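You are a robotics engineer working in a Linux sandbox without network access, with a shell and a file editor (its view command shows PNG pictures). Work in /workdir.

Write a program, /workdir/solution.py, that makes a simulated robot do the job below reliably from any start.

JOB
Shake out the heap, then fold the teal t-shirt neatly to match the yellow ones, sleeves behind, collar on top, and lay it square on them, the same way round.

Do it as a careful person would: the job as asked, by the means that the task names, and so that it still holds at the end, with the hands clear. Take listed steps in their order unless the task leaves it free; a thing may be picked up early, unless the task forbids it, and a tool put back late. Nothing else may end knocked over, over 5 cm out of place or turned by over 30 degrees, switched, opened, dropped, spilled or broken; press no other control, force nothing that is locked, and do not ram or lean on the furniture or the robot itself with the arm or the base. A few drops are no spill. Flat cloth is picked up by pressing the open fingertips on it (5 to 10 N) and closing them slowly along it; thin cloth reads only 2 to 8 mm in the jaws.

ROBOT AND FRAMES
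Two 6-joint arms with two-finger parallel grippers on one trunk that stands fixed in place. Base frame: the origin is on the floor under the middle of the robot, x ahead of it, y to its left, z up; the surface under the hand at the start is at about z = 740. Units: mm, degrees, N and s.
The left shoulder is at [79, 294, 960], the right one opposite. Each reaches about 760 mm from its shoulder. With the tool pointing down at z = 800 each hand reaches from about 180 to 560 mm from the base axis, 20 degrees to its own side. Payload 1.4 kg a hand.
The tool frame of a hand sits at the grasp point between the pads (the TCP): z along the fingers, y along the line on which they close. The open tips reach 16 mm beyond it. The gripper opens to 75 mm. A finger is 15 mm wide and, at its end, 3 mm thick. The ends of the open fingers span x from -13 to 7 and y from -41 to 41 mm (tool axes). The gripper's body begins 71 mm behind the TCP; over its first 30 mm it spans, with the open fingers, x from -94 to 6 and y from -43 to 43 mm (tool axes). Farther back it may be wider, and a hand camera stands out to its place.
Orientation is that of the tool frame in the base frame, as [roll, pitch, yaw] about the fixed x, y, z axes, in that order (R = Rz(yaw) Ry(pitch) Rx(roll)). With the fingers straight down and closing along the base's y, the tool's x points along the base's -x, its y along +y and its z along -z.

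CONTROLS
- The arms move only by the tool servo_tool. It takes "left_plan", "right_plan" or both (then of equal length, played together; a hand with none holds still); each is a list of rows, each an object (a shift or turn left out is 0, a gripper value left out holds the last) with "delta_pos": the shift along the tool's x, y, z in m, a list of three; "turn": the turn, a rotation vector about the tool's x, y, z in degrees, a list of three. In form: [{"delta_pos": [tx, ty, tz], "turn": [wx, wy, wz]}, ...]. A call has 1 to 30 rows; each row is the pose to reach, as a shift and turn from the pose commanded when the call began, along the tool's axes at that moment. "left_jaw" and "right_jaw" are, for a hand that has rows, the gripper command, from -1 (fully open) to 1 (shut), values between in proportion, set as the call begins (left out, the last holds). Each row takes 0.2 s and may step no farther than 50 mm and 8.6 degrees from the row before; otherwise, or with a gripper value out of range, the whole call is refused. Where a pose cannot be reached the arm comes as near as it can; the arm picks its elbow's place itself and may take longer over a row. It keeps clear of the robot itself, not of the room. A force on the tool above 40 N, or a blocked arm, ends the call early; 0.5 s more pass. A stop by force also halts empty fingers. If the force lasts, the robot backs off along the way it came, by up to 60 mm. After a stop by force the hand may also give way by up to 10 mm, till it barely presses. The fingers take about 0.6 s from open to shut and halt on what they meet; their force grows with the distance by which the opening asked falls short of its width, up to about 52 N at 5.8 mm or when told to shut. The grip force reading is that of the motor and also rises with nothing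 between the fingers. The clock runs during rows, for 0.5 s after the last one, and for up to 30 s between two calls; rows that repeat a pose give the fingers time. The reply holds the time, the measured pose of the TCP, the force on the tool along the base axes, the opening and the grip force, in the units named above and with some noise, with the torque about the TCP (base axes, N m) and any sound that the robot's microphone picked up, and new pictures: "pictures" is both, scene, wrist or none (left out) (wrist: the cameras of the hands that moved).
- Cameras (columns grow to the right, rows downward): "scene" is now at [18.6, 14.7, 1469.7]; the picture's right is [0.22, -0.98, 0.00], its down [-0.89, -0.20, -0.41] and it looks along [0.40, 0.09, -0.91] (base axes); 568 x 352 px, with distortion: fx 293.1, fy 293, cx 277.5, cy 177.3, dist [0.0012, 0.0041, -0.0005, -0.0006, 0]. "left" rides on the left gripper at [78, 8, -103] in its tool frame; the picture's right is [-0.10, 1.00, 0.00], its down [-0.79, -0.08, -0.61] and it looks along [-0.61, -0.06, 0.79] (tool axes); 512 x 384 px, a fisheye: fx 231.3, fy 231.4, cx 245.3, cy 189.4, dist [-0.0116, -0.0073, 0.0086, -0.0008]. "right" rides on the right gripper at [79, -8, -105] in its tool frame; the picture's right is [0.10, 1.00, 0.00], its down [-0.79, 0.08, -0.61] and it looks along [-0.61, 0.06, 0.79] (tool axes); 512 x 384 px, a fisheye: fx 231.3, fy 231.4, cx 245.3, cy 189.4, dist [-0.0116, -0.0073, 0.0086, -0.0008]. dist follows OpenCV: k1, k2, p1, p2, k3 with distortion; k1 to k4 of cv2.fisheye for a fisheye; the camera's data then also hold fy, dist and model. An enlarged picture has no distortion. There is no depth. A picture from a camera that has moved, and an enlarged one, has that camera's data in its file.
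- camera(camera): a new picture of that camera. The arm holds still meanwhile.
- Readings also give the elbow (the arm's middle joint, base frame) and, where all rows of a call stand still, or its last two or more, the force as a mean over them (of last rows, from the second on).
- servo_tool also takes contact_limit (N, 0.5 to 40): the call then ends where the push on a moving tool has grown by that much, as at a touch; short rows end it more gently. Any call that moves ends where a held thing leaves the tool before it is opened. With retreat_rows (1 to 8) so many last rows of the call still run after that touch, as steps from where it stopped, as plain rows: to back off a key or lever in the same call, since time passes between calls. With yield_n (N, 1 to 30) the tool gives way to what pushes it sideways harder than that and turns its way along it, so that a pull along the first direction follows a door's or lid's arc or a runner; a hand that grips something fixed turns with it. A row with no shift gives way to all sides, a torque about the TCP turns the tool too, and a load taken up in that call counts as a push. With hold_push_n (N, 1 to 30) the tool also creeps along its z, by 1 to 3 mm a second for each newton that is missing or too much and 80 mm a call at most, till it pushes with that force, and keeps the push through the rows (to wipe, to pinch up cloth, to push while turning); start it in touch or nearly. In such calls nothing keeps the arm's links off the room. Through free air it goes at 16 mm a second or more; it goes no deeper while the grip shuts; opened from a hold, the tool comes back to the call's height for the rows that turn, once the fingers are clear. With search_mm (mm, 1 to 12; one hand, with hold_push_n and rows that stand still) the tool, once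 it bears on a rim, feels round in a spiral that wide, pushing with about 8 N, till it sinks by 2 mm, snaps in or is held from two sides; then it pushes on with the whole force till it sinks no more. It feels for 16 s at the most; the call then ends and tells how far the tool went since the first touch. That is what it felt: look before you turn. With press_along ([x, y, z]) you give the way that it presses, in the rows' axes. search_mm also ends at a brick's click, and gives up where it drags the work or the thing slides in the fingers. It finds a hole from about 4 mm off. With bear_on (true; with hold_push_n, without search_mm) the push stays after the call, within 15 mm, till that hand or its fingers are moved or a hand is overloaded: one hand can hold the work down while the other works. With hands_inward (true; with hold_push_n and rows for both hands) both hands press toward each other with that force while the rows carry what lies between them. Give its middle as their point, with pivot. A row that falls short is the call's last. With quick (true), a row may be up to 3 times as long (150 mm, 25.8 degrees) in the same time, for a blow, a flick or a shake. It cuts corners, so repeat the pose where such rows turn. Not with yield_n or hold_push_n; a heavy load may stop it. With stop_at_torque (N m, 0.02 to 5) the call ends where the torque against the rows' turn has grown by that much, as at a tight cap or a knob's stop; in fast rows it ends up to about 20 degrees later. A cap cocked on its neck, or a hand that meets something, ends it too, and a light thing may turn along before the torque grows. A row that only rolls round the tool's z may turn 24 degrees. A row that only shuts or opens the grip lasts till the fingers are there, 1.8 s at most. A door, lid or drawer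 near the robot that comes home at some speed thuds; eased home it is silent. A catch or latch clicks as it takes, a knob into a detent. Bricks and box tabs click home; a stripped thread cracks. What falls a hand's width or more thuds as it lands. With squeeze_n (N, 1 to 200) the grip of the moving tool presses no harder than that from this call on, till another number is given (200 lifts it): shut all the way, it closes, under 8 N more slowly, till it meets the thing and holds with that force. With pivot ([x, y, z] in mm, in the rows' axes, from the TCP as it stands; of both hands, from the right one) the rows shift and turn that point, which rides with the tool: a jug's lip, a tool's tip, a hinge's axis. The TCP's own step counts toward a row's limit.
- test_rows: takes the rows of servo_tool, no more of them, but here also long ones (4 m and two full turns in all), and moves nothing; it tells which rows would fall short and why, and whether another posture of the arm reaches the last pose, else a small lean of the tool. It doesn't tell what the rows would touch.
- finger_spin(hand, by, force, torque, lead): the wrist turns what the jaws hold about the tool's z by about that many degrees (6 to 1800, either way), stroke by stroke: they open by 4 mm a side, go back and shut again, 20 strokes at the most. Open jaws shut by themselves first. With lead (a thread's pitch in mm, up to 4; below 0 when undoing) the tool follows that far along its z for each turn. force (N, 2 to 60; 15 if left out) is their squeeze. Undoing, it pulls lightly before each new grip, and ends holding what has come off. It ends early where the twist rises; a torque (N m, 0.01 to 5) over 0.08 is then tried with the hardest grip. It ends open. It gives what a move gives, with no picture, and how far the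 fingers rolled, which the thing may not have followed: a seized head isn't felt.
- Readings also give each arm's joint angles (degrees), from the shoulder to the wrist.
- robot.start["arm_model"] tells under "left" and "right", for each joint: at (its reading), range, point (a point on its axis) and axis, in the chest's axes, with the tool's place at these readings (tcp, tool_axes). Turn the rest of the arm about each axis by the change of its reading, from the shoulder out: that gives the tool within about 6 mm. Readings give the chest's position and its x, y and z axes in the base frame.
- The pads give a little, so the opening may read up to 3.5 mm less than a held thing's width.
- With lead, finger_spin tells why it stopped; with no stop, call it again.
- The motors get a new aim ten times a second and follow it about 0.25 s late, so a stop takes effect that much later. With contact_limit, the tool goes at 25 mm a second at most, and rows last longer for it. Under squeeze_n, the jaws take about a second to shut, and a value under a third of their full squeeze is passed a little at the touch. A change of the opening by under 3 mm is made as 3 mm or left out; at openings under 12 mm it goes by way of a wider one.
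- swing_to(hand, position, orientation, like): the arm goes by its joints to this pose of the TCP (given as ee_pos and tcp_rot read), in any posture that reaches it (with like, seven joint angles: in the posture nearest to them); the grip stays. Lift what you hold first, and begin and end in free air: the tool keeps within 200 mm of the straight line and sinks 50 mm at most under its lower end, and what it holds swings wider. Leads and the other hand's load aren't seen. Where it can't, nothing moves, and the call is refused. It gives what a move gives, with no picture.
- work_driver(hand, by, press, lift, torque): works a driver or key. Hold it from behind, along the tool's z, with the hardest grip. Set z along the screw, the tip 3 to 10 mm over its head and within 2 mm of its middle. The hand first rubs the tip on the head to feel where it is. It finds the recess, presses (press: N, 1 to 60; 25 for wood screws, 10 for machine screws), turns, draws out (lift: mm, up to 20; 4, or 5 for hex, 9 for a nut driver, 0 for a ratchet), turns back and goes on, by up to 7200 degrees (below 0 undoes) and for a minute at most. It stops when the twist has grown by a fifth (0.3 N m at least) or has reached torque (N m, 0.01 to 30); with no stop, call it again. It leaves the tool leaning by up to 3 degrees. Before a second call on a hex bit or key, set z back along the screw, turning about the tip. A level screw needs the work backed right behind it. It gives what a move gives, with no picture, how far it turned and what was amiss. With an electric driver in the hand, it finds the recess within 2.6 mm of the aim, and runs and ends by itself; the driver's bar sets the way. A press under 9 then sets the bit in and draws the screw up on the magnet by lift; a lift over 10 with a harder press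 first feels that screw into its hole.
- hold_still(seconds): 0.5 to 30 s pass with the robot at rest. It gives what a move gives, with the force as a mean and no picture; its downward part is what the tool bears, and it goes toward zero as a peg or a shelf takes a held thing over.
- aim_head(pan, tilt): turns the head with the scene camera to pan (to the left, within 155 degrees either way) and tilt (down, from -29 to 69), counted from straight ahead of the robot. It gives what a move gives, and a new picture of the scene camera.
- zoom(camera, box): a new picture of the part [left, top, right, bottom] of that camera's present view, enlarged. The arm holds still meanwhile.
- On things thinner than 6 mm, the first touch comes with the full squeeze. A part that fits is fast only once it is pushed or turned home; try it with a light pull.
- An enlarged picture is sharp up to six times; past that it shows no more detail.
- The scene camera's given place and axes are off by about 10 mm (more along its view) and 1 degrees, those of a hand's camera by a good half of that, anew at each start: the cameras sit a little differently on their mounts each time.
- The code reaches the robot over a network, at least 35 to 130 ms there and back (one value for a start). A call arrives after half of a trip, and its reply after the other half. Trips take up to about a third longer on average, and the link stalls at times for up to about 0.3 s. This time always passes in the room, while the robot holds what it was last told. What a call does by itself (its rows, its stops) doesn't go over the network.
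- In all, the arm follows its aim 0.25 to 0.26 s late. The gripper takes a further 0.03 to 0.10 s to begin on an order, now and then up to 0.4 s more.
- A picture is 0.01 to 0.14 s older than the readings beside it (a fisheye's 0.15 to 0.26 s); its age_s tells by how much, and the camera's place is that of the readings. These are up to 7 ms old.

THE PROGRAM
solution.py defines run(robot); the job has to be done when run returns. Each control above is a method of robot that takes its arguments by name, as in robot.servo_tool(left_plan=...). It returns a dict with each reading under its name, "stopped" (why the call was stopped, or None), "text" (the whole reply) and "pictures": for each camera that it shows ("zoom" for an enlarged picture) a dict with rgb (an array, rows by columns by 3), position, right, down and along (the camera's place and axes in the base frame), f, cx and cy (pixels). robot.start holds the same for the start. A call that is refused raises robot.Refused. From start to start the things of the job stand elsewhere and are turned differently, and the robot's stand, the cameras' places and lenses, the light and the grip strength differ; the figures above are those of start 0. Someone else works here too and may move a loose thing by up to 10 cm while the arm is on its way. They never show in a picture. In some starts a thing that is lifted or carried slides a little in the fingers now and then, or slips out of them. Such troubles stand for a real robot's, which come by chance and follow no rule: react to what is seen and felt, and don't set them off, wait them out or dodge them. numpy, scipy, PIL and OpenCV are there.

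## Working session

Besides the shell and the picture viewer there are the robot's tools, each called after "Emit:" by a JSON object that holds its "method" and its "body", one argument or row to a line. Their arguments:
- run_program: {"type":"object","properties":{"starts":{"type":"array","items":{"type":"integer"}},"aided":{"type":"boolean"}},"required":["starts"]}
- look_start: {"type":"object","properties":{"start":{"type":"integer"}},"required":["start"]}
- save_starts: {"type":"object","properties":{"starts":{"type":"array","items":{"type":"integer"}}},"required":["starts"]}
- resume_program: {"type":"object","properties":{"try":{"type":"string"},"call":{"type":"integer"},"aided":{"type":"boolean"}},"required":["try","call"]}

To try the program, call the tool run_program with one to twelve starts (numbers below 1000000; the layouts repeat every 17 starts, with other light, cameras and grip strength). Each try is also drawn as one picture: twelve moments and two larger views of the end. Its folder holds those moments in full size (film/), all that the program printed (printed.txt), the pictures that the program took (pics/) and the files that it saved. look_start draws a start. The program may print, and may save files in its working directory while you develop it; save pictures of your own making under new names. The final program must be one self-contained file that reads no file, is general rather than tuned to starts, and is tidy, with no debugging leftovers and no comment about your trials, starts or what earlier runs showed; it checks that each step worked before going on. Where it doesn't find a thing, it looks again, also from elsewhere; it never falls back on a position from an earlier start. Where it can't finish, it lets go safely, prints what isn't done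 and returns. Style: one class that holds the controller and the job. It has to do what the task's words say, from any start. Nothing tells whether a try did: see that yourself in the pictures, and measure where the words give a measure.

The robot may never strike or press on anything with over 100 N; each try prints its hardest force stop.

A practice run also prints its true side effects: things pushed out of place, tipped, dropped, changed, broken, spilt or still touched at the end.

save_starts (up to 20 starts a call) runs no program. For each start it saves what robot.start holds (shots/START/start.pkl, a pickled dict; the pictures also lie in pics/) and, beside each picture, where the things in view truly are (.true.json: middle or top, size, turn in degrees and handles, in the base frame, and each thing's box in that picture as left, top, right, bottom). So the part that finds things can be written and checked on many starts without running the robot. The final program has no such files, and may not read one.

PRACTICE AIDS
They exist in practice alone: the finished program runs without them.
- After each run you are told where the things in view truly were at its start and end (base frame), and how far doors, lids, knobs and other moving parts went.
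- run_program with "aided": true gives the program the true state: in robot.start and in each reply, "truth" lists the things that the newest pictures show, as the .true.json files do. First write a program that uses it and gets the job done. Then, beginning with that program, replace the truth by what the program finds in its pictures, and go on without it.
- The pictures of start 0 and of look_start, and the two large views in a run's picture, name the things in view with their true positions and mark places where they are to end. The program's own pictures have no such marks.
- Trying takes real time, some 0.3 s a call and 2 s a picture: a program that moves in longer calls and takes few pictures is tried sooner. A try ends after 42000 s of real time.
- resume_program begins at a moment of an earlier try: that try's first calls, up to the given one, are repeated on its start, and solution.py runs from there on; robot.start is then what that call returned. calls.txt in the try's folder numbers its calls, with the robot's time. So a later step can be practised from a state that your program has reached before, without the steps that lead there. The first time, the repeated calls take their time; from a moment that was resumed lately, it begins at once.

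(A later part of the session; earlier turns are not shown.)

```bash
cd /workdir/f; cat a_base.py b_motion.py
```

```text
"""Shake out the teal t-shirt, fold it like the yellow ones and lay it on them.

Every fold is made by pinching the cloth at the crease, letting it hang and laying it down again.
The shirt is first halved across the waist. The yellow pile is then slid to where both hands reach it,
the shirt is laid on it with both sides tucked under, and the pile is pushed back to its place.
Lengths are in mm and angles in degrees.
"""
import re
from contextlib import suppress

import cv2
import numpy as np
from scipy import ndimage
from scipy.optimize import least_squares
from scipy.spatial.transform import Rotation

HANDS = ("left", "right")
SIDE = {"left": 1, "right": -1}
OTHER = {"left": "right", "right": "left"}
TABLE = 740.0
UP = np.array([0.0, 0.0, 1.0])
AHEAD = np.array([400.0, 80.0])

# The robot's own build: fingertip in the tool frame, base plate, arm links, balls that cover a hand.
TIP = np.array([-3.0, 0.0, 16.0])
SHOULDER = {hand: np.array([60.0, 300.0 * SIDE[hand], 960.0]) for hand in HANDS}
PLATE_BACK, PLATE_FRONT, PLATE_HALF, PLATE_TOP = -78.6, 163.6, 434.1, 856.5
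UPPER_ARM, FOREARM, ELBOW_SET, WRIST_LINK = 264.0, 245.0, 60.0, 74.0
JOINT_GIVE = np.degrees(1 / np.array([80e3, 80e3, 80e3, 40e3, 30e3, 30e3]))  # per N mm
JOINT_PLAY = np.array([0.7, 0.7, 0.7, 2.0, 2.0, 2.0])  # how far the joints may lie from their readings
HAND_BALLS = np.array(
    [[-44, 0, -115, 32], [78, 0, -103, 22], [44, 0, -116, 12], [0, -22, 0, 6], [0, 22, 0, 6],
     [-28, -25, -40, 12], [-28, 25, -40, 12]]
    + [[x, y, -88, 18] for x in (-76, -44, -12) for y in (-28, 28)], float)
RADII, FIRST_WRIST_BALL = np.r_[[42] * 3, [33] * 9, [36] * 2, HAND_BALLS[:, 3]], 12
YAWS, TILTS, ROLLS = np.arange(-180, 180, 10.0), np.arange(-40, 66, 5.0), np.arange(-60, 61, 10.0)

# The t-shirt's pattern: u runs from the hem to the collar, v across it.
HALF_PATTERN = np.array([[0, 166.5], [262.6, 166.6], [247.8, 203.9], [336.7, 259.9], [348.1, 250.5],
                         [400.2, 159.1], [437.5, 66.2], [449, 54.3], [437.9, 36.8], [432.6, 0]])
PATTERN = np.vstack([HALF_PATTERN, HALF_PATTERN[-2::-1] * [1, -1]])
PRINT = np.array([[279.6, 17.2], [300.7, -23.7], [245.0, 54.3], [243.0, -53.7]])  # the moon and the stars
MOON_AREA = 2350.0
MIDDLE, AREA = np.array([215.0, 0.0]), cv2.contourArea(PATTERN.astype(np.float32))
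HEM_GRIP, WAIST_GRIP, SHOULDER_GRIP = np.array([[20.0, 147.0], [222.0, 150.0], [390.0, 135.0]])

# The outline of a folded t-shirt on the pile about its middle, and half its length and width.
HALF_PILE = np.array([[-114, 70], [-100, 83], [0, 89], [75, 91], [86, 80], [89, 62], [98, 50], [90, 25], [88, 0.0]])
PILE = np.vstack([HALF_PILE, HALF_PILE[-2::-1] * [1, -1]])
PILE_HALF = np.array([114.5, 94.5])
CLOTH, PILE_HEIGHT, STACK_HEIGHT = 2.0, 42.0, 52.0  # heights of the open shirt, the pile, and the shirt's rim on it

# The outline (across, down) of the shirt when it hangs from one point.
CONE = np.array([[0, 0], [60, 150], [90, 300], [100, 450], [0, 555], [-100, 450], [-90, 300], [-60, 150]], float)
# The way of the grips over the pile: to its left, over its top, and how much of the twist and the lead is left.
TO_AND_FRO = [(110, 330, 1), (88, 280, 1), (-30, 221, 1), (-150, 180, 1), (-102, 158, 0.9), (-40, 126, 0.6),
              (12, 86, 0.3), (52, 40, 0.1), (74, 10, 0)]
TWIST, LAST_TWIST, LEAD, STRETCH = 17, 3, -17, 2.5
SIDE_CREASE, FAR_GRIP, SHOULDER_LINE = 100, 400, 427  # v of the side creases, u of the far grip and the far edge
MOST_SLANT = 13  # of a push against the side that it bears on
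MOST_LIFTS, LIFTS_TO_REFOLD, MOST_GOES = 32, 8, 10

# The grid on which the table is seen from above.
CELL = 1.5
MAP = np.stack(np.meshgrid(np.arange(100, 820, CELL), np.arange(-480, 800, CELL), indexing="ij"), -1)


def unit(angle):
    return np.stack([np.cos(np.radians(angle)), np.sin(np.radians(angle))], -1)


def heading(vector):
    return np.degrees(np.arctan2(vector[..., 1], vector[..., 0]))


def length_of(vector):
    return np.linalg.norm(vector, axis=-1)


def wrap(angle, period=360.0):
    return (angle + period / 2) % period - period / 2


def axes_of(angle):
    return np.stack([unit(angle), unit(angle + 90)], 1)


def at(xy, height):
    """The points that lie so high over the table."""
    xy = np.asarray(xy, float)
    return np.concatenate([xy, np.full((*xy.shape[:-1], 1), TABLE + height)], -1)


def to_base(pose, points):
    """Pattern coordinates to the base frame. A pose is the middle's x and y, the heading and two stretches (%)."""
    return (np.asarray(points, float) - MIDDLE) * (1 + pose[3:] / 100) @ axes_of(pose[2]).T + pose[:2]


def to_pattern(pose, points):
    return to_own(pose, points) / (1 + pose[3:] / 100) + MIDDLE


def to_own(pose, points):
    return (np.asarray(points, float) - pose[:2]) @ axes_of(pose[2])


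def amiss(pile, goal):
    """How far a pile's place and heading are from a goal, in one figure."""
    return np.hypot(length_of(pile[..., :2] - goal[:2]), 1.6 * wrap(pile[..., 2] - goal[2]))


def outside(polygon, points):
    """How far points lie outside a clockwise polygon; below zero inside."""
    edges = np.roll(polygon, -1, 0) - polygon
    offsets = points[:, None] - polygon
    share = np.clip((offsets * edges).sum(-1) / (edges * edges).sum(-1), 0, 1)
    distance = length_of(offsets - share[..., None] * edges).min(1)
    above = offsets[..., 1] > 0
    cross = edges[:, 0] * offsets[..., 1] - edges[:, 1] * offsets[..., 0]
    crossings = (above != np.roll(above, -1, 1)) & ((cross > 0) == above)
    return np.where(crossings.sum(1) % 2, -distance, distance)


def along_outline(polygon, spacing):
    ends = zip(polygon, np.roll(polygon, -1, 0))
    return np.vstack([np.linspace(a, b, max(round(length_of(b - a) / spacing), 1), endpoint=False) for a, b in ends])


def orient(yaw=0.0, tilt=0.0, roll=0.0):
    """Fingers down, their tips leaning by tilt toward yaw. Without roll they close level."""
    angles = np.stack(np.broadcast_arrays(yaw, -np.asarray(tilt, float), roll), -1)
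    return Rotation.from_euler("ZYX", angles, degrees=True).as_matrix() @ np.diag([-1.0, 1.0, -1.0])


def posture(hand, tip, rot):
    """For many hand orientations: the room left to the joints' ends, balls that cover the arm, the joints' axes."""
    tcp, x, z, base = tip - rot @ TIP, rot[..., 0], rot[..., 2], SHOULDER[hand]
    wrist = tcp - 44.0 * x - 166.3 * z
    out = (wrist - base) * [1, 1, 0] / length_of((wrist - base)[:, :2])[:, None]

    def link(angle):
        return out * np.sin(angle)[:, None] + UP * np.cos(angle)[:, None]

    pitch = np.arctan2((z * out).sum(1), z[:, 2]) % (2 * np.pi)
    fourth = wrist - WRIST_LINK * link(pitch)
    shoulder = base + 20.0 * out
    ahead, height = ((fourth - shoulder) * out).sum(1), fourth[:, 2] - base[2]
    span, fore = np.hypot(ahead, height), np.hypot(FOREARM, ELBOW_SET)
    bend = np.arccos(np.clip((span**2 - UPPER_ARM**2 - fore**2) / (2 * UPPER_ARM * fore), -1, 1))
    q2 = np.arctan2(ahead, height) - np.arctan2(fore * np.sin(bend), UPPER_ARM + fore * np.cos(bend))
    q3 = bend + np.arctan2(ELBOW_SET, FOREARM)
    level, under = np.cross(UP, out), link(pitch + np.pi / 2)
    q5 = np.arcsin(np.clip((z * level).sum(1), -1, 1))
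    q6 = np.arctan2((np.cross(under, x) * z).sum(1), (under * x).sum(1))
    joints = np.degrees([q2, q3, pitch - q2 - q3, q5, q6])
    room = np.min([(UPPER_ARM + fore - 7 - span) / 2, 100 - np.abs(joints[0] - 15), 172 - joints[1],
                   87 - np.abs(joints[2]), 82 - np.abs(joints[3]), 110 - np.abs(joints[4])], axis=0)
    elbow = shoulder + UPPER_ARM * link(q2)
    balls = [shoulder + (elbow - shoulder) * s for s in (0.6, 0.8, 1.0)]
    bracket = elbow + ELBOW_SET * link(q2 + q3 - np.pi / 2)
    balls += [bracket + (fourth - bracket) * s for s in (0.05, 0.25, 0.45)]
    balls += [elbow + (fourth - elbow) * s for s in np.linspace(0.16, 1, 6)]
    balls += [wrist, wrist - 60.0 * under]
    on_hand = tcp[:, None] + np.einsum("nij,kj->nki", rot, HAND_BALLS[:, :3])
    axes = [(base, UP), (shoulder, level), (elbow, level), (fourth, level), (wrist, under), (wrist, z)]
    return room, np.concatenate([np.stack(balls, 1), on_hand], 1), axes


def jacobian(hand, tip, rot):
    """How the fingertips shift and turn for one degree of each joint."""
    axes = posture(hand, tip, rot[None])[2]
    return np.stack([np.append(np.radians(np.cross(axis, tip - point)), axis) for point, axis in axes], 1)


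def way(tip, yaw, yaw_play=None, tilt=0.0, tilt_play=25.0, roll_play=25.0, period=180.0, roll=0.0):
    """A point of a fingertip's track, with the wished orientation and how far it may stray.

    yaw is the direction of the ridge of cloth between the fingers, either way round.
    """
    def wish(yaws, tilts, rolls):
        lean = roll * np.where(np.abs(yaws) < 90, 1, -1)
        cost = ((tilts - tilt) / tilt_play) ** 2 + ((rolls - lean) / roll_play) ** 2
        return cost if yaw_play is None else cost + (wrap(yaws, period) / yaw_play) ** 2

    return np.asarray(tip, float), yaw, wish


def part(poses, start, stop):
    return {hand: route[start:stop] for hand, route in poses.items()}


def mounted(picture, mount):
    """The picture with its camera's true place and axes; mount is the camera's error on its mount."""
    axes = np.stack([picture["right"], picture["down"], picture["along"]], 1)
    return picture | {"eye": picture["position"] + axes @ mount[3:],
                      "axes": axes @ Rotation.from_rotvec(mount[:3], degrees=True).as_matrix()}


def project(view, points):
    x, y, z = np.moveaxis((np.asarray(points, float) - view["eye"]) @ view["axes"], -1, 0)
    k = view.get("dist")
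    if view.get("model") == "fisheye":
        r = np.hypot(x, y) + 1e-9
        t = np.arctan2(r, z)
        gain = t * np.polyval([k[3], k[2], k[1], k[0], 1], t * t) / r
        x, y = x * gain, y * gain
    else:
        x, y = x / np.maximum(z, 1), y / np.maximum(z, 1)
        if k is not None:
            r = np.minimum(x * x + y * y, 4)
            gain = np.polyval([k[4], k[1], k[0], 1], r)
            x, y = (x * gain + 2 * k[2] * x * y + k[3] * (r + 2 * x * x),
                    y * gain + 2 * k[3] * x * y + k[2] * (r + 2 * y * y))
    return np.stack([view["f"] * x + view["cx"], view.get("fy", view["f"]) * y + view["cy"]], -1)


def sample(view, points):
    """The colours seen at a grid of points; black outside the picture."""
    pixels = project(view, points).astype(np.float32)
    return cv2.remap(view["rgb"], pixels[..., 0], pixels[..., 1], cv2.INTER_LINEAR)


def fisheye_rays(view, pixels):
    """The directions in which a hand's camera sees these pixels."""
    angles = np.linspace(0, 1.5, 150)
    flat = (pixels - np.array([view["cx"], view["cy"]])) / [view["f"], view["fy"]]
    radius = length_of(flat) + 1e-9
    angle = np.interp(radius, angles * np.polyval([*view["dist"][::-1], 1], angles**2), angles)
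    return np.c_[flat * (np.sin(angle) / radius)[:, None], np.cos(angle)] @ view["axes"].T


def teal(rgb):
    colour = cv2.GaussianBlur(rgb.astype(np.float32), (0, 0), 0.7) + 4
    return ((colour[..., 1] + colour[..., 2]) / 2 - colour[..., 0]) / colour.mean(-1) > 0.35


def yellow(rgb):
    red, green, blue = np.moveaxis(cv2.GaussianBlur(rgb.astype(np.float32), (0, 0), 0.7) + 4, -1, 0)
    return (green > 1.7 * blue) & (red > green) & (red < 1.7 * green) & (red > 40)


def largest(mask):
    count, labels, stats, _ = cv2.connectedComponentsWithStats(mask.astype(np.uint8))
    return labels == 1 + stats[1:, cv2.CC_STAT_AREA].argmax() if count > 1 else np.zeros(mask.shape, bool)


def area_of(cells):
    return cells.sum() * CELL**2


def rim_of(cells, hidden):
    """The points of a patch's outline on the map, but for those where it runs out of sight."""
    contours = cv2.findContours(cells.astype(np.uint8), cv2.RETR_EXTERNAL, cv2.CHAIN_APPROX_NONE)[0]
    rim = max(contours, key=len)[::3, 0, ::-1]
    return MAP[tuple(rim[~ndimage.binary_dilation(hidden, iterations=4)[tuple(rim.T)]].T)]


def read_map(values, points):
    cells = np.moveaxis((np.asarray(points) - MAP[0, 0]) / CELL, -1, 0)
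    return ndimage.map_coordinates(values, cells, order=1, mode="nearest")


class ShirtFolder:
    """The controller and the job. A step that goes wrong raises RuntimeError, and the job takes it up anew."""

    def __init__(self, robot):
        self.robot = robot
        self.reply = robot.start
        self.command = {hand: self.measured(hand) for hand in HANDS}
        self.adrift = set()  # hands whose last command was cut short
        self.holding = set()
        self.offsets = {hand: np.zeros(6) for hand in HANDS}  # where the joints are against their readings
        self.mounts = {camera: np.zeros(6) for camera in ("scene", *HANDS)}
        self.head = mounted(robot.start["pictures"]["scene"], self.mounts["scene"])
        self.table_axes, self.table_near, self.table_far, self.table_right = np.eye(2), 170.0, 620.0, -100.0
        self.rim_distance = None  # how far each cell of the map lay outside the cloth when it was last seen
        self.bare = self.hidden = None  # the cells that were then seen to be free of it, and those out of sight
        self.stack = None  # the outline of the t-shirt about the pile's middle, once it lies there
        self.pile = self.home = None  # the pile's x, y and heading, now and where it belongs
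        self.let_go_at = np.zeros(2)
        self.lifts = 0
        self.faults = ["the t-shirt is not folded"]

    # ------------------------------------------------------------------ motion

    def measured(self, hand):
        rot = Rotation.from_euler("xyz", self.reply[hand + "_tcp_rot"], degrees=True).as_matrix()
        return np.array(self.reply[hand + "_ee_pos"], float) + rot @ TIP, rot

    def error(self, hand, tip, rot):
        """How far the fingertips truly lie from where the arm reads them in this pose."""
        return jacobian(hand, tip, rot)[:3] @ self.offsets[hand]

    def as_read(self, hand, poses):
        return [(tip - self.error(hand, tip, rot), rot) for tip, rot in poses]

    def give(self, hand, force):
        """The shift and turn that must be commanded beyond a touch for the soft arm to press down so hard."""
        model = jacobian(hand, *self.measured(hand))
        motion = model @ (JOINT_GIVE * np.degrees(model[2]) * -force)
        return motion[:3], Rotation.from_rotvec(motion[3:], degrees=True).as_matrix()

    def rows(self, hand, poses):
        tip, rot = self.command[hand]
        return [{"delta_pos": (rot.T @ (p - r @ TIP - tip + rot @ TIP) / 1000).tolist(),
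                 "turn": Rotation.from_matrix(rot.T @ r).as_rotvec(degrees=True).tolist()} for p, r in poses]

    def play(self, paths, opening=None, **options):
        """Send one pose a row; fails where an arm was stopped or fell well short."""
        done, count = 0, len(next(iter(paths.values())))
        while done < count:
            call, last = dict(options), min(done + 30, count)
            for hand, poses in paths.items():
                call[hand + "_plan"] = self.rows(hand, poses[done:last])
                if opening is not None:
                    call[hand + "_jaw"] = 1 - min(opening, 75) / 37.5
            self.reply = self.robot.servo_tool(**call)
            stopped, text = self.reply["stopped"], self.reply["text"]
            if stopped or "out of reach" in text:
                self.adrift.update(paths)
                short = re.findall(r"out of reach.*?row (\d+).*?short by ([\d.]+) mm and ([\d.]+) deg", text)
                if stopped or not short or max(float(value) for found in short for value in found[1:]) > 15:
                    self.command.update({hand: self.measured(hand) for hand in paths})
                    raise RuntimeError(stopped or "a hand could not reach its place")
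                last = done + int(short[0][0])
            self.command.update({hand: poses[last - 1] for hand, poses in paths.items()})
            done = last

    def move(self, routes, step=46.0, rest=0, **options):
        """Take the hands together through their poses, in rows of at most step mm."""
        paths, last = {hand: [] for hand in routes}, {hand: self.command[hand] for hand in routes}
        for goals in zip(*routes.values()):
            goals = dict(zip(routes, goals))
            turns = {hand: Rotation.from_matrix(goals[hand][1] @ last[hand][1].T).as_rotvec() for hand in routes}
            count = 1
            for hand in routes:
                angle = length_of(turns[hand])
                reach = length_of(goals[hand][0] - last[hand][0]) + 16.5 * angle
                count = max(count, int(np.ceil(max(reach / step, np.degrees(angle) / 8.2))))
            for hand in routes:
                tip, rot = last[hand]
                for share in np.arange(1, count + 1) / count:
                    turn = Rotation.from_rotvec(turns[hand] * share).as_matrix()
                    paths[hand].append((tip + (goals[hand][0] - tip) * share, turn @ rot))
            last = goals
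        self.play({hand: paths[hand] + [last[hand]] * rest for hand in routes}, **options)

    def jaws(self, hands, opening, **options):
        self.play({hand: [self.command[hand]] for hand in hands}, opening, **options)

    def holds(self, hand):
        return 1.4 < self.reply[hand + "_width"] < 28

    def shadows(self, hand, tip, rot, height):
        """The discs, at a height over the table, that an arm hides from the head: their middles and radii."""
        eye, balls = self.head["eye"], posture(hand, tip, rot[None])[1][0]
        scale = (eye[2] - TABLE - height) / np.maximum(eye[2] - balls[:, 2], 50)
        return eye[:2] + (balls[:, :2] - eye[:2]) * scale[:, None], RADII * scale

    def resting_place(self, hand, watched=None):
        """Where the hand waits: aside, or wherever its arm hides the least of a watched spot from the head."""
        places = [(310, 490 * SIDE[hand], 970)]
        if watched is None or hand == "right":
            return np.array(places[0], float)
        places += [(250, 570, 980), (350, 200, 990), (330, 80, 990), (280, -20, 960)]

        def hides(place):
            middles, radii = self.shadows(hand, place, orient(heading(place - SHOULDER[hand]), 15), PILE_HEIGHT)
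            return np.maximum(170 - length_of(middles - watched) + radii, 0).sum()

        return min(np.array(places, float), key=hides)

    def rest_track(self, hand, tip, yaw, watched=None):
        """From tip out to the hand's resting place."""
        place = self.resting_place(hand, watched)
        middle = np.r_[max((tip[0] + place[0]) / 2, 280), (tip[1] + place[1]) / 2, max(tip[2], 920)]
        return [way(middle, yaw, tilt=15), way(place, yaw, tilt=15)]

    def park(self, watched=None, hands=HANDS):
        """Lift the hands and take them aside, and take up exact commands again after a stop."""
        tracks = {}
        for hand in hands:
            tip = self.command[hand][0]
            if length_of(self.resting_place(hand, watched) - tip) > 25:
                lifted = np.r_[max(tip[0], 215), tip[1], max(tip[2], min(tip[2] + 100, 900))]
                tracks[hand] = [way(lifted, 0), *self.rest_track(hand, tip, 0, watched)]
        if tracks:
            self.move(self.plan(tracks)[0])
        for hand in sorted(self.adrift.intersection(hands)):
            tip, rot = self.command[hand]
            angles = Rotation.from_matrix(rot).as_euler("xyz", degrees=True).tolist()
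            self.adrift.discard(hand)
            self.reply = self.robot.swing_to(hand=hand, position=(tip - rot @ TIP).tolist(), orientation=angles)

    # ------------------------------------------------------------------ planning

    def clearance(self, balls):
        """How far each posture keeps from the table, the wall, the side counter and the robot's base."""
        (x, y, z), radii = np.moveaxis(balls[:, FIRST_WRIST_BALL:], -1, 0), RADII[FIRST_WRIST_BALL:]
        plate = np.hypot(np.maximum(x - PLATE_FRONT, 0), np.maximum(z - PLATE_TOP, 0))
        column = np.hypot(np.hypot(x - 60, np.abs(y) - 300), np.maximum(z - 980, 0)) - 68
        depth = balls[..., :2] @ self.table_axes[:, 0]
        counter = np.max([depth[:, FIRST_WRIST_BALL:] - self.table_near, 380 - y, z - 925], axis=0)
        floor = np.where(radii > 15, z - TABLE, np.inf)
        near = (np.min([plate, column, counter, floor], axis=0) - radii).min(1)
        return np.minimum(near, (self.table_far + 5 - depth - RADII).min(1))

    def plan(self, tracks):
        """Choose the hands' orientations along tracks of way() points; returns the poses and a cost.

        A dynamic programme over a grid of orientations keeps each hand near its wishes, within
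        reach and clear of the room; the hands are planned in turn to keep clear of each other.
        """
        grid = np.stack(np.meshgrid(YAWS, TILTS, ROLLS, indexing="ij"), -1)
        shape, grid = grid.shape[:3], grid.reshape(-1, 3)
        rots = orient(*grid.T)
        steps = [(wrap(angles[:, None] - angles) / 14) ** 2 for angles in (YAWS, TILTS, ROLLS)]
        layers = {hand: [] for hand in tracks}
        for hand, track in tracks.items():
            for tip, yaw, wish in track:
                keep = np.nonzero(wish(*grid.T) < 60)[0]
                rot = Rotation.from_euler("z", yaw, degrees=True).as_matrix() @ rots[keep]
                room, balls, _ = posture(hand, tip, rot)
                cost = wish(*grid[keep].T) + 20 * np.maximum(2 - room, 0) + 0.3 * np.maximum(7 - room, 0)
                if not layers[hand]:
                    turn = np.arccos(np.clip(((rot * self.command[hand][1]).sum((1, 2)) - 1) / 2, -1, 1))
                    cost += (np.degrees(turn) / 20) ** 2
                good = cost < cost.min() + 120
                keep, rot, balls, cost = keep[good], rot[good], balls[good], cost[good]
                cost += 4 * np.maximum(10 - self.clearance(balls), 0)
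                layers[hand].append((keep, rot, balls.astype(np.float32), cost))

        def solve(hand, others, weight):
            total, history = np.zeros(shape), []
            for (keep, _, balls, cost), other in zip(layers[hand], others):
                for axis, step in enumerate(steps):
                    total = np.moveaxis((np.moveaxis(total, axis, -1)[..., None] + step).min(-2), -1, axis)
                here = total.ravel()[keep] + cost
                live = np.nonzero(here < here.min() + 150)[0]
                if other is not None:
                    flat = balls[live].reshape(-1, 3)
                    square = (flat**2).sum(1)[:, None] + (other**2).sum(1) - 2 * flat @ other.T
                    gap = (np.sqrt(np.maximum(square, 0)) - RADII).min(1).reshape(len(live), -1) - RADII
                    here[live] += weight * np.maximum(30 - gap.min(1), 0)
                total = np.full(shape, 1e9)
                total.ravel()[keep[live]] = here[live]
                history.append(total.ravel())
            picks = [history[-1].argmin()]
            for earlier in history[-2::-1]:
                i, j, k = np.unravel_index(picks[0], shape)
                change = steps[0][i][:, None, None] + steps[1][j][:, None] + steps[2][k]
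                picks.insert(0, (earlier + change.ravel()).argmin())
            return [np.searchsorted(layer[0], pick) for layer, pick in zip(layers[hand], picks)], history[-1].min()

        count = len(next(iter(tracks.values())))
        bodies = {hand: [None if hand in tracks else posture(hand, tip, rot[None])[1][0]] * count
                  for hand, (tip, rot) in self.command.items()}
        poses, costs = {}, {}
        for weight in (0.1, 0.6, 3.0) if len(tracks) > 1 else (3.0,):
            for hand in tracks:
                picks, costs[hand] = solve(hand, bodies[OTHER[hand]], weight)
                bodies[hand] = [layer[2][i] for layer, i in zip(layers[hand], picks)]
                poses[hand] = [(point[0], layer[1][i]) for point, layer, i in zip(tracks[hand], layers[hand], picks)]
        return poses, sum(costs.values())

    def approach(self, hand, track):
        """The track with three points before it that lead down to its first."""
        first, yaw, wish = track[0]
        over = np.r_[max(first[0], 215), first[1], first[2] + 100]
        middle = np.maximum((self.command[hand][0] + over) / 2, [260, -np.inf, 900])
        return [way(middle, yaw, tilt=10), way(over, yaw), (first + 40 * UP, yaw, wish), *track]

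    def retreat(self, hand, track):
        """The track with three points after it that lead up and aside."""
        last, yaw, _ = track[-1]
        clear = np.r_[max(last[0], 215), last[1], last[2] + 70]
        return [*track, way(clear, yaw), *self.rest_track(hand, clear, yaw)]

    def plan_visit(self, tracks):
        return self.plan({hand: self.retreat(hand, self.approach(hand, track)) for hand, track in tracks.items()})
```

```bash
cd /workdir/f; cat c_see.py
```

```text
    # ------------------------------------------------------------------ seeing

    def calibrate_head(self):
        """Find how the head camera sits on its mount from the edges of the robot's own base plate."""
        corners = np.array([[PLATE_FRONT, -PLATE_HALF, PLATE_TOP], [PLATE_FRONT, PLATE_HALF, PLATE_TOP],
                            [PLATE_BACK, PLATE_HALF, PLATE_TOP], [PLATE_BACK, -PLATE_HALF, PLATE_TOP]])
        sides = [(corners[i], corners[(i + 1) % 4], n) for i, n in enumerate((90, 40, 90, 40))]
        rim = np.vstack([np.linspace(a, b, n + 2)[1:-1] for a, b, n in sides])
        forward = np.vstack([np.tile((b - a) / length_of(b - a), (n, 1)) for a, b, n in sides])

        def edge_points(view, reach):
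            pixels = project(view, rim)
            along = project(view, rim + forward) - pixels
            normal = along[:, ::-1] * [-1, 1] / length_of(along)[:, None]
            offsets = np.arange(-reach - 3, reach + 3.1, 0.25)
            probe = (pixels[:, None] + normal[:, None] * offsets[:, None]).astype(np.float32)
            green = cv2.GaussianBlur(view["rgb"][..., 1].astype(np.float32), (0, 0), 0.7)
            line = cv2.remap(green, probe[..., 0], probe[..., 1], cv2.INTER_CUBIC, borderMode=cv2.BORDER_REPLICATE)
            rise = (line[:, 16:-8] - line[:, 8:-16]) * (line[:, 24:] > 1.5 * line[:, :-24] + 10)
            best = rise.argmax(1)
            found = pixels + normal * offsets[12 + best][:, None]
            good = (rise.max(1) > 12) & (best > 0) & (best < rise.shape[1] - 1)
            good &= ((found > 5) & (found < np.array(green.shape[::-1]) - 6)).all(1)
            return view, rim[good], found[good], normal[good]

        def misfit(mount, seen):
            gaps = [((project(mounted(view, mount), points) - found) * normal).sum(1)
                    for view, points, found, normal in seen]
            return np.concatenate(gaps + [0.3 * mount / [1, 1, 1, 10, 10, 15]])

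        pictures = []
        for glances in (((-35, 64), (45, 64), (8, 69)), ((-60, 69), (70, 69), (0, 69))):
            for pan, tilt in glances:
                self.reply = self.robot.aim_head(pan=pan, tilt=tilt)
                pictures.append(self.reply["pictures"]["scene"])
            mount = np.zeros(6)
            for reach in (26, 12, 5, 2):
                seen = [edge_points(mounted(picture, mount), reach) for picture in pictures]
                fit = least_squares(misfit, mount, args=(seen,), loss="cauchy", f_scale=reach / 6,
                                    x_scale=[1, 1, 1, 10, 10, 10])
                mount = fit.x
            if (np.abs(fit.fun) < 0.7).sum() >= 120:
                self.mounts["scene"], self.head = mount, mounted(pictures[-1], mount)
                return
        raise RuntimeError("the base plate was not seen well enough to calibrate the head camera")

    def calibrate_hand(self, hand):
        """Find how a hand's camera sits on its mount from where it sees the open fingertips."""
        picture, (tip, rot) = self.robot.camera(camera=hand)["pictures"][hand], self.measured(hand)
        half = self.reply[hand + "_width"] / 2 + 1.5
        corners = np.array([tip + rot @ [10.0, side * half, -1.0] for side in (-1, 1)])
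        shade = np.log(picture["rgb"].max(-1).astype(np.float32) + 10)
        found = []
        for side, (u, v) in zip((-1, 1), project(mounted(picture, np.zeros(6)), corners).astype(int)):
            wedge = np.array([[-2, 0], [2, 0], [15, 18], [-4.5, 18]]) * [side, 1] + [16, 8]
            pattern = cv2.fillPoly(np.ones((25 * 4, 33 * 4), np.float32), [np.int32(wedge * 4 + 2)], 0)
            pattern = cv2.GaussianBlur(cv2.resize(pattern, (33, 25), interpolation=cv2.INTER_AREA), (0, 0), 0.7)
            score = cv2.matchTemplate(shade[v - 45:v + 55, u - 50:u + 50], pattern, cv2.TM_CCOEFF_NORMED)
            if score.max() < 0.7:
                return
            peak = np.maximum(score - score.max() + 0.02, 0)
            found.append(np.array(ndimage.center_of_mass(peak))[::-1] + [u - 50 + 16, v - 45 + 8])

        def misfit(mount):
            gaps = project(mounted(picture, mount), corners) - found
            return np.r_[gaps.ravel(), 0.5 * mount / [0.6, 0.6, 0.6, 6, 6, 6]]

        fit = least_squares(misfit, np.zeros(6))
        if fit.cost < 4:
            self.mounts[hand] = fit.x

    def find_table(self):
        """The table's far, right and near edges, as offsets along its own axes."""
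        depths, sides = np.arange(60.0, 860, 2), np.arange(-520.0, 560, 2)

        def slopes(angle):
            flat = np.stack(np.meshgrid(depths, sides, indexing="ij"), -1) @ axes_of(angle).T
            colour = sample(self.head, at(flat, 0)).astype(np.float32) + 1
            bare = (colour.min(-1) > 0.62 * colour.max(-1)) & (colour.max(-1) > 40) & (flat[..., 0] > 195)
            bare = cv2.erode(bare.astype(np.uint8), np.ones((9, 9), np.uint8))
            gray = cv2.GaussianBlur(np.log(colour[..., 0]), (0, 0), 1.0)
            return bare, [np.clip(slope, -0.015, 0.015) * bare for slope in np.gradient(gray)]

        def far_edge(angle):
            darker = -slopes(angle)[1][0][:, sides > -200].mean(1) * (depths > 520)
            return darker.max(), angle, depths[darker.argmax()]

        angle = max(far_edge(a) for a in np.arange(-30, 31, 2.0))[1]
        _, angle, self.table_far = max(far_edge(a) for a in angle + np.arange(-1.5, 1.6, 0.5))
        self.table_axes, (bare, (deeper, leftward)) = axes_of(angle), slopes(angle)
        top = (depths > self.table_far - 380) & (depths < self.table_far - 10)
        self.table_right = sides[(leftward[top].mean(0) * (sides < 50)).argmax()]
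        within = sides > self.table_right
        front = np.abs(deeper[:, within]).sum(1) / (bare[:, within].sum(1) + 60)
        front *= (depths < self.table_far - 480) & (depths > self.table_far - 540)
        self.table_near = depths[front.argmax()] if front.max() > 0.004 else self.table_far - 520

    def on_table(self):
        depth, side = np.moveaxis(MAP @ self.table_axes, -1, 0)
        return (depth > self.table_near - 30) & (depth < self.table_far + 5) & (side > self.table_right - 60)

    def face(self, spot):
        """Turn the head to a spot on the table."""
        tilt = np.degrees(np.arctan2(self.head["eye"][2] - TABLE, length_of(spot)))
        self.reply = self.robot.aim_head(pan=round(heading(spot)), tilt=round(min(tilt + 4, 69)))
        self.head = mounted(self.reply["pictures"]["scene"], self.mounts["scene"])

    def cloth_cells(self, rgb):
        return ndimage.binary_fill_holes(largest(teal(rgb) & self.on_table()))

    def pile_cells(self, rgb):
        return ndimage.binary_fill_holes(largest(yellow(rgb) & self.on_table() & ~self.cloth_cells(rgb)))

    def search(self, name, cells_of, height, spot):
        """The cells of the map that show a thing; the head looks at the spot first, then all over the table."""
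        for index, place in enumerate((spot, np.array([330.0, 520.0]), np.array([400.0, -200.0]))):
            if index:
                self.park(place)
            self.face(place)
            cells = cells_of(sample(self.head, at(MAP, height)))
            if area_of(cells) > 5000:
                return cells
        raise RuntimeError(f"the {name} is not in view")

    def enlarge(self, points):
        """An enlarged picture from the head camera that shows these points."""
        pixels, size = project(self.head, points), np.array(self.head["rgb"].shape[1::-1])
        low, high = np.clip(pixels.min(0), 0, size - 20), np.clip(pixels.max(0), 20, size)
        reply = self.robot.zoom(camera="scene", box=[int(edge) for edge in (*low, *high)])
        return mounted(reply["pictures"]["zoom"], self.mounts["scene"])

    def hidden_cells(self, height):
        """The cells of the map that the base plate and the left arm hide from the head."""
        eye = self.head["eye"]
        over = MAP + (eye[:2] - MAP) * (PLATE_TOP - TABLE - height) / (eye[2] - TABLE - height)
        hidden = (over[..., 0] < PLATE_FRONT + 3) & (np.abs(over[..., 1]) < PLATE_HALF + 3)
        for middle, radius in zip(*self.shadows("left", *self.command["left"], height)):
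            hidden |= length_of(MAP - middle) < radius
        return hidden

    def top_view(self, low, high, height):
        """The table between two corners as seen from above, on the map's grid, and which cells are hidden."""
        view = self.enlarge(at([(x, y) for x in (low[0], high[0]) for y in (low[1], high[1])], height))
        rgb = sample(view, at(MAP, height))
        return rgb, self.hidden_cells(height) | (rgb.max(-1) == 0)

    def see_cloth(self, height=CLOTH, spot=AHEAD):
        """The teal cloth from above: its colours, its cells and the points of its visible outline."""
        rough = MAP[self.search("teal t-shirt", self.cloth_cells, height, spot)]
        if rough[:, 1].max() > 430:
            self.park(rough.mean(0))
            rough = MAP[self.search("teal t-shirt", self.cloth_cells, height, rough.mean(0))]
        rgb, hidden = self.top_view(rough.min(0) - 25, rough.max(0) + 25, height)
        cells = ndimage.binary_dilation(self.cloth_cells(rgb), np.ones((3, 3)))
        if area_of(cells & ~hidden) < 3000:
            raise RuntimeError("the teal t-shirt is hidden")
        self.rim_distance = CELL * (ndimage.distance_transform_edt(~cells) - ndimage.distance_transform_edt(cells))
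        self.hidden = ndimage.binary_dilation(self.hidden_cells(height), iterations=4)
        self.bare = (self.rim_distance > 12) & self.on_table() & ~self.hidden
        return rgb, cells, rim_of(cells, hidden)

    @staticmethod
    def find_print(rgb, cells):
        """The pose of the shirt's chest by its print, and the marks that were seen (pattern, base); or None."""
        inner = ndimage.binary_erosion(cells, iterations=3)
        moon = largest(yellow(rgb) & inner)
        if area_of(moon) < 0.47 * MOON_AREA:
            return None
        red = rgb[..., 0].astype(float)
        white = (red > 2.2 * np.median(red[inner]) + 15) & inner & ~ndimage.binary_dilation(moon, iterations=2)
        labels, count = ndimage.label(white)
        stars = np.array([MAP[labels == i].mean(0) for i in range(1, count + 1) if 45 < area_of(labels == i) < 450])
        centre, marks = MAP[moon].mean(0), None
        for star in stars:
            angle = heading(star - centre) - heading(PRINT[1] - PRINT[0])
            gaps = length_of((centre + (PRINT[1:] - PRINT[0]) @ axes_of(angle).T)[:, None] - stars)
            seen = gaps.min(1) < 14
            if seen[0] and seen.sum() > (1 if marks is None else len(marks[0]) - 1):
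                marks = PRINT[np.r_[True, seen]], np.vstack([centre, stars[gaps.argmin(1)[seen]]])
        if marks is None:
            return None
        own, found = ((points - points.mean(0)) @ [1, 1j] for points in marks)
        angle = np.angle(np.vdot(own, found), deg=True)
        return np.r_[marks[1].mean(0) + axes_of(angle) @ (MIDDLE - marks[0].mean(0)), angle, 0, 0], marks

    def match_outline(self):
        """The pose in which the most of the pattern's outline runs along the cloth's."""
        def features(distance):
            near = np.exp(-((distance / 12) ** 2)) / (4 * CELL)
            return np.dstack([*(near * slope for slope in np.gradient(distance)), 0.35 * (distance < 0)])

        cloth = np.pad(features(self.rim_distance[::4, ::4]), ((52, 52), (52, 52), (0, 0))).astype(np.float32)
        grid = np.stack(np.meshgrid(*[np.arange(-52, 53) * 4 * CELL] * 2, indexing="ij"), -1)
        matches = []
        for angle in range(-180, 180, 5):
            distance = outside(PATTERN, grid.reshape(-1, 2) @ axes_of(angle) + MIDDLE).reshape(grid.shape[:2])
            score = cv2.matchTemplate(cloth, features(distance).astype(np.float32), cv2.TM_CCORR)
            matches.append((score.max(), *MAP[::4, ::4].reshape(-1, 2)[score.argmax()], angle, 0, 0))
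        return np.array(max(matches)[1:])

    @staticmethod
    def fit_shirt(rim, pose, marks=None, halved=False):
        """Fit the pattern to the outline and to the marks of the print.

        Returns the pose, how far each point of the outline lies outside the pattern and, for a
        halved shirt, the crease's u at the right and the left edge of the chest.
        """
        own, found = np.zeros((2, 0, 2)) if marks is None else marks
        start = np.r_[pose, [np.percentile(to_pattern(pose, rim)[:, 0], 10)] * (2 if halved else 0)]

        def gaps(values):
            points = to_pattern(values[:5], rim)
            beyond = outside(PATTERN, points)
            if halved:
                crease = values[5] + (values[6] - values[5]) * (points[:, 1] / PILE_HALF[1] + 1) / 2
                beyond = np.maximum(beyond, crease - points[:, 0])
            return beyond

        def misfit(values, scale):
            return np.r_[np.arctan(gaps(values) / scale) * (40 / len(rim)) ** 0.5, values[3:5] / 2.5,
                         (to_base(values[:5], own) - found).ravel() / 4, (values[5:] - start[5:]) / 100]

        values = start
        for scale in (12.0, 4.0):
            values = least_squares(misfit, values, args=(scale,)).x
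        return values[:5], gaps(values), values[5:]

    def locate(self, hand):
        """How the fingertips truly lie against their reading: a shift and a turn, or None if it can't be told.

        The cloth's outline in the hand's picture is matched to the head camera's last map of it.
        """
        view, tip = mounted(self.reply["pictures"][hand], self.mounts[hand]), self.measured(hand)[0]
        cloth = ndimage.binary_fill_holes(ndimage.binary_opening(teal(view["rgb"]), np.ones((5, 5))))
        red = cv2.GaussianBlur(view["rgb"][..., 0].astype(np.float32), (0, 0), 0.8)
        rows, columns = (index[::3] for index in np.nonzero(cloth & ~ndimage.binary_erosion(cloth)))
        if len(rows) < 40:
            return None
        slopes = np.gradient(cv2.GaussianBlur(cloth.astype(np.float32), (0, 0), 2))
        inward = np.stack([slope[rows, columns] for slope in slopes[::-1]], 1)
        inward /= length_of(inward)[:, None] + 1e-6
        pixels, offsets = np.c_[columns, rows], np.arange(-3, 6.1, 0.5)
        probe = (pixels[:, None] - inward[:, None] * offsets[:, None]).astype(np.float32)
        line = cv2.remap(red, probe[..., 0], probe[..., 1], cv2.INTER_LINEAR)
        rise = np.maximum(np.gradient(line, axis=1), 0) ** 2 + 1e-6
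        pixels = pixels - inward * ((rise * offsets).sum(1) / rise.sum(1))[:, None]
        rays = fisheye_rays(view, pixels[line[:, -1] > 1.5 * line[:, 0] + 25])
        rays = rays[rays[:, 2] < -0.25]
        if len(rays) < 40:
            return None

        def gaps(error):
            turn = Rotation.from_rotvec(error[3:], degrees=True)
            eye, seen = tip + error[:3] + turn.apply(view["eye"] - tip), turn.apply(rays)
            reach = (TABLE + CLOTH - eye[2]) / np.minimum(seen[:, 2], -0.05)
            return read_map(self.rim_distance, eye[:2] + seen[:, :2] * reach[:, None]) / (1 + (reach / 300) ** 2)

        def misfit(error, scale):
            return np.r_[np.arctan(gaps(error) / scale) * (30 / len(rays)) ** 0.5, error / [7, 7, 4, 2.5, 2.5, 3]]

        error = np.zeros(6)
        for scale in (8.0, 3.0, 1.5):
            error = least_squares(misfit, error, args=(scale,), x_scale=[3, 3, 3, 1, 1, 1]).x
        return error if (np.abs(gaps(error)) < 2.5).mean() > 0.4 and length_of(error[:3]) < 30 else None
```

```bash
cd /workdir/f; cat d_cloth.py
```

```text
    # ------------------------------------------------------------------ handling cloth

    def take_aim(self, hand, goal, seen):
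        """From just above a goal: that goal as the arm will read it, with the fingertips level.

        seen is the hand's error as its camera shows it, or None; the joints' offsets are learnt from it.
        """
        (tip, rot), model = goal, jacobian(hand, *self.measured(hand))
        if seen is None:
            seen = model @ self.offsets[hand]
        else:
            trust = 1 / np.array([3, 3, 3, 0.7, 0.7, 0.7])
            rows = np.vstack([model * trust[:, None], np.diag(1 / JOINT_PLAY)])
            self.offsets[hand] = np.linalg.lstsq(rows, np.r_[seen * trust, np.zeros(6)], rcond=None)[0]
        slope = Rotation.from_rotvec(seen[3:], degrees=True).apply(self.measured(hand)[1][:, 1])[2]
        turn = np.cross(rot[:, 1], UP) * np.clip(rot[2, 1] - slope, -0.07, 0.07)
        level = Rotation.from_rotvec(turn).as_matrix() @ rot
        return tip - seen[:3], level if posture(hand, tip, level[None])[0][0] > 1 else rot

    def pinch(self, aims, opening):
        """Press the open fingertips on the cloth and close them along it; a hand that misses tries again."""
        for attempt in range(3):
            for rise in (10.0, 2.0):
                routes = {hand: [(tip + rise * UP + (self.command[hand][0] - self.measured(hand)[0]) * [1, 1, 0], rot)]
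                          for hand, (tip, rot) in aims.items()}
                self.move(routes, step=25, opening=opening)
            for hand, (tip, rot) in aims.items():
                shift, turn = self.give(hand, 9 + 3 * attempt)
                lag = np.clip(self.measured(hand)[0][2] - tip[2] - 2, 0, 20)
                routes[hand] = [(self.command[hand][0] - lag * UP + shift, turn @ rot)]
            self.move(routes, step=10)
            self.holding.update(aims)
            self.jaws(aims, 0)
            self.move({hand: [(tip + 2 * UP, rot)] for hand, (tip, rot) in aims.items()}, step=25)
            aims = {hand: aim for hand, aim in aims.items() if not self.holds(hand)}
            if not aims:
                return
            opening += 8
            self.move({hand: [(tip + 25 * UP, rot)] for hand, (tip, rot) in aims.items()}, opening=opening)
        raise RuntimeError("the fingers closed on nothing")

    def pick_up(self, poses, opening, folded=False):
        """Follow a plan's approach and pinch the cloth where it ends; returns the rest of the plan.

        The rounded rim of folded cloth doesn't tell where the hands are.
        """
        self.lifts += 1
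        self.move({hand: route[:3] for hand, route in poses.items()}, opening=opening, rest=2, pictures="both")
        self.head = mounted(self.reply["pictures"]["scene"], self.mounts["scene"])
        if area_of(largest(teal(sample(self.head, at(MAP, CLOTH))) & self.bare)) > 2500:
            raise RuntimeError("the t-shirt was moved while the hands were on their way")
        self.pinch({hand: self.take_aim(hand, route[3], None if folded else self.locate(hand))
                    for hand, route in poses.items()}, opening)
        self.stack = None
        return part(poses, 4, None)

    def check_hold(self):
        if not all(self.holds(hand) for hand in self.holding):
            raise RuntimeError("the cloth slipped out of the fingers")

    def carry(self, poses):
        self.move({hand: self.as_read(hand, route) for hand, route in poses.items()}, step=30)
        self.check_hold()

    def shake(self, stroke):
        held, drops = {hand: self.command[hand] for hand in self.holding}, (stroke, 0) * 3 + (0,)
        self.play({hand: [(tip - drop * UP, rot) for drop in drops] for hand, (tip, rot) in held.items()}, quick=True)
        self.check_hold()

    def put_down(self, poses):
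        """Lead the cloth along a plan, let go of it and follow the plan's retreat."""
        self.carry(part(poses, 0, -3))
        self.jaws(poses, 35)
        self.holding.clear()
        self.let_go_at = np.mean([self.command[hand][0][:2] for hand in poses], axis=0)
        self.move({hand: self.as_read(hand, route[-3:-2]) + route[-2:] for hand, route in poses.items()})
        self.park()

    @staticmethod
    def lay_path(end, course, top):
        """The places and heights through which a grip lays cloth of about this length out behind itself."""
        shares = ((1, 1.03), (0.9, 0.88), (0.62, 0.62), (0.35, 0.37), (0.12, 0.14))
        return [(end - back * top * unit(course), up * top) for back, up in shares] + [(end, 9.0)]

    # ------------------------------------------------------------------ shaking out

    def misplaced(self, points):
        """How far points of the cloth would lie off the table, under the base plate or on the pile."""
        depth, side = np.moveaxis(points @ self.table_axes, -1, 0)
        on_pile = (PILE_HALF + 15 - np.abs(to_own(self.pile, points))).min(-1)
        off = [self.table_near + 20 - depth, depth - self.table_far + 20, self.table_right + 35 - side]
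        return np.max([*off, 195 - points[..., 0], points[..., 1] - self.home[1] - 150, on_pile], axis=0).clip(0)

    def choose_lay(self, offsets, drape, straight):
        """Where hanging cloth is best laid out: the place where the grips' middle ends, and the course to it.

        drape is the cloth's outline as it hangs (across, down), and offsets are the grips' places across.
        """
        top = drape[:, 1].max() + 12
        ends = MAP[80:390:12, 140:640:16].reshape(-1, 2)
        options = []
        for course in straight + np.arange(-50, 51, 10.0):
            points = ends[:, None] + (drape[:, ::-1] * [-1, 1]) @ axes_of(course).T
            cost = 6 * self.misplaced(points).mean(1) + 0.1 * length_of(points.mean(1) - [410, 20])
            for hand, offset in offsets.items():
                for height in (0, top):
                    tips = ends + axes_of(course) @ [-height, offset]
                    reach = np.interp(height, [250, 420, 540, 570], [640, 570, 440, 380])
                    beyond = [length_of(tips - SHOULDER[hand][:2]) - reach, 215 - tips[:, 0],
                              tips @ self.table_axes[:, 0] - self.table_far + 45]
                    cost += 3 * np.max(beyond, axis=0).clip(0) + (height == 0) * self.misplaced(tips)
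            options.append((cost.min() + ((course - straight) / 10) ** 2, ends[cost.argmin()], course))
        return min(options, key=lambda option: option[0])[1:]

    def spread(self, drape, sense=1):
        """Lay the hanging cloth out on the free part of the table.

        One hand goes to its other side; two go away from the robot (sense 1) or toward it (-1).
        """
        tips = {hand: self.command[hand][0] + self.error(hand, *self.command[hand]) for hand in sorted(self.holding)}
        middle, first, both = np.mean(list(tips.values()), axis=0), min(tips), len(tips) > 1
        half, straight = length_of(tips[first] - middle), 90 * (1 - sense if both else -SIDE[first])
        end, course = self.choose_lay({hand: sense * SIDE[hand] * half for hand in tips}, drape * [sense, 1], straight)
        turn = (course - straight) * both
        path = [(place, turn, height) for place, height in self.lay_path(end, course, drape[:, 1].max() + 12)]
        path.insert(0, ((middle[:2] + path[0][0]) / 2, turn / 2, path[0][2]))
        self.lay_loosely(path, half)

    def lay_loosely(self, path, half_span):
        tracks = {hand: self.loose_track(path, SIDE[hand] * half_span) for hand in sorted(self.holding)}
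        self.put_down(self.plan({hand: self.retreat(hand, track) for hand, track in tracks.items()})[0])

    @staticmethod
    def loose_track(path, offset):
        """A grip's track, so far to the left of a path of (middle, turn, height), with its orientation left free."""
        return [way(at(middle + offset * unit(turn + 90), height), turn + 90, tilt_play=35, roll_play=35)
                for middle, turn, height in path]

    def plan_lift(self, grips, drape, span=0.0):
        """Plan to pinch the cloth at these places and to let it hang in front of the robot, the grips so far apart."""
        first, top = np.mean(list(grips.values()), axis=0), drape[:, 1].max() + 12
        across = grips["left"] - grips["right"] if span else np.zeros(2)
        turn = wrap(heading(across) - 90) if span else 0
        hanging = np.array([400.0, 90.0 * np.mean([SIDE[hand] for hand in grips])])
        path = [(first + (hanging - first) * s, turn * (1 - s), height)
                for s, height in ((0, 90), (0.2, 0.5 * top), (0.6, 0.8 * top), (1, top))]
        tracks = {}
        for hand, grip in grips.items():
            level = PILE_HEIGHT * (np.abs(to_own(self.pile, grip)) < PILE_HALF + 10).all()
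            tracks[hand] = self.approach(hand, [way(at(grip, level), turn + 90, 40 if span else None, roll_play=1),
                                                *self.loose_track(path[:2], SIDE[hand] * length_of(across) / 2),
                                                *self.loose_track(path[2:], SIDE[hand] * span / 2)])
        return self.plan(tracks)

    def lift_and_shake(self, poses):
        self.carry(self.pick_up(poses, 32))
        self.shake(80)

    def let_go(self):
        """Open the jaws and take the hands aside; cloth that is held in the air is first laid out by one hand."""
        aloft = [hand for hand in sorted(self.holding) if self.holds(hand) and self.command[hand][0][2] > TABLE + 70]
        others, self.holding = [hand for hand in HANDS if hand not in aloft[:1]], set(aloft[:1])
        self.jaws(others, 45)
        self.park(hands=others)
        if aloft:
            self.spread(CONE)

    def print_faces_robot(self):
        """Whether the head sees the print on the t-shirt that hangs between the hands."""
        left, right = (self.command[hand][0] for hand in HANDS)
        self.face((left + right)[:2] * 0.75)
        sheet = np.linspace(left, right, 150) - np.arange(0, left[2] - TABLE, 2.0)[:, None, None] * UP
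        rgb = sample(self.enlarge(sheet.reshape(-1, 3)), sheet)
        cloth = ndimage.binary_closing(teal(rgb), iterations=14)
        return largest(yellow(rgb) & cloth).sum() > 100

    @staticmethod
    def corners_of(cells):
        """Places to pinch just inside the cloth's two ends, and at its corner that lies farthest from their line."""
        points = MAP[cells & (MAP[..., 0] > 195)]
        hull = cv2.convexHull(points.astype(np.float32))[:, 0]
        spans = length_of(hull[:, None] - hull)
        first, second = hull[list(np.unravel_index(spans.argmax(), spans.shape))]
        third = hull[np.abs((hull - first) @ unit(heading(second - first) + 90)).argmax()]
        return [points[length_of(points - tip) < 36].mean(0) for tip in (first, second, third)]

    def draw_out(self, corners):
        """Hang the cloth from a corner other than the last, and lay it out at length; a sleeve or the hem trails."""
        options = []
        for corner in corners:
            for hand in HANDS:
                poses, cost = self.plan_lift({hand: corner}, CONE)
                options.append((cost + 60 * (length_of(corner - self.let_go_at) < 90) + 40 * (hand == "right"), poses))
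        self.lift_and_shake(min(options, key=lambda option: option[0])[1])
        self.spread(CONE)

    def stretch_out(self, ends):
        """Hang the cloth taut from both ends, which leaves it with a single fold."""
        grips = dict(zip(HANDS, sorted(ends, key=lambda end: -end[1])))
        span = min(length_of(ends[0] - ends[1]) + 80, 490)
        drape = along_outline(np.array([[-span / 2 - 20, 0], [span / 2 + 20, 0], [140, 320], [-140, 320]]), 80)
        self.lift_and_shake(self.plan_lift(grips, drape, span)[0])
        self.spread(drape, -1)

    def corner_gap(self, pose, grip):
        """How far the cloth's visible outline is from the pattern's near a point of the pattern."""
        outline = along_outline(PATTERN, 10)
        near = to_base(pose, outline[length_of(outline - grip) < 65])
        gaps = np.minimum(np.abs(read_map(self.rim_distance, near)), 35)
        return (gaps * (1 - read_map(self.hidden.astype(float), near))).mean()

    def on_cloth(self, places):
        """The nearest places at which both fingertips come down on the cloth."""
        inner = MAP[(self.rim_distance < -16) & (MAP[..., 0] > 205)]
        return np.array([inner[length_of(inner - place).argmin()] for place in places])

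    def change_hands(self, drape, span):
        """Turn the hanging shirt about: lay its held edge down end on, and take each corner with the other hand."""
        top, end = drape[:, 1].max() + 12, np.array([420.0, -35.0])
        path = [(end + [0, 70], -45, top), *((end + [0, 160], -90, share * top) for share in (0.9, 0.73, 0.55))]
        self.lay_loosely(path + [(place, -90, height) for place, height in self.lay_path(end, -90, 160)], span / 2)
        self.see_cloth()
        grips = self.on_cloth(end + np.outer([-span / 2, span / 2], unit(0)))
        self.lift_and_shake(self.plan_lift(dict(zip(HANDS, grips)), drape, span)[0])

    def open_out(self, pose, face_up):
        """Hang the shirt from its shoulders or its hem and lay it face up, collar ahead; False if neither lies free."""
        options = []
        for corner, sense in ((SHOULDER_GRIP, 1), (HEM_GRIP, -1)):
            pair = corner * [[1, 1], [1, -1]]
            places = self.on_cloth(to_base(pose, pair))
            gap = max(*(self.corner_gap(pose, point) for point in pair), *length_of(places - to_base(pose, pair)) / 1.5)
            drape = (along_outline(PATTERN, 60) - corner * [1, 0])[:, ::-1] * [1, -sense]
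            span = length_of(places[0] - places[1]) + 10
            for swapped, (left, right) in enumerate((places, places[::-1])):
                if gap < (22 if face_up else 16) and left[1] > right[1] - 60:
                    poses, cost = self.plan_lift({"left": left, "right": right}, drape, span)
                    if cost < 200:
                        options.append((cost + 8 * gap + 200 * swapped * face_up, poses, drape, span, sense))
        if options:
            _, poses, drape, span, sense = min(options, key=lambda option: option[0])
            self.lift_and_shake(poses)
            if self.print_faces_robot() != (sense == 1):
                self.change_hands(drape, span)
            self.spread(drape, sense)
        return bool(options)

    def lies_open(self, pose):
        limits = ((HEM_GRIP, 14), (WAIST_GRIP - [50, 0], 9))
        return all(self.corner_gap(pose, grip * [1, side]) < limit for grip, limit in limits for side in (1, -1))

    def shake_out(self):
        """Shake the shirt out till it lies open and face up within reach; returns the plan for halving it."""
        openings, stretched = 0, False
        while self.lifts < MOST_LIFTS:
            rgb, cells, rim = self.see_cloth()
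            share = area_of(cells) / AREA
            if share > (0.46 if stretched else 0.66):
                found = self.find_print(rgb, cells)
                pose = self.fit_shirt(rim, *(found or [self.match_outline()]))[0]
                if found and share > 0.82 and self.lies_open(pose):
                    poses, cost = self.plan_halving(pose)
                    if cost < 160:
                        return poses
                if openings < 4 and self.open_out(pose, bool(found)):
                    openings, stretched = openings + 1, False
                    continue
            *ends, side_corner = self.corners_of(cells)
            corners = [side_corner] if stretched else ends
            openings, stretched = 0, not stretched and length_of(ends[0] - ends[1]) > 350
            (self.stretch_out if stretched else self.draw_out)(corners)
            self.return_pile()
        raise RuntimeError("the t-shirt would not lie open")
```

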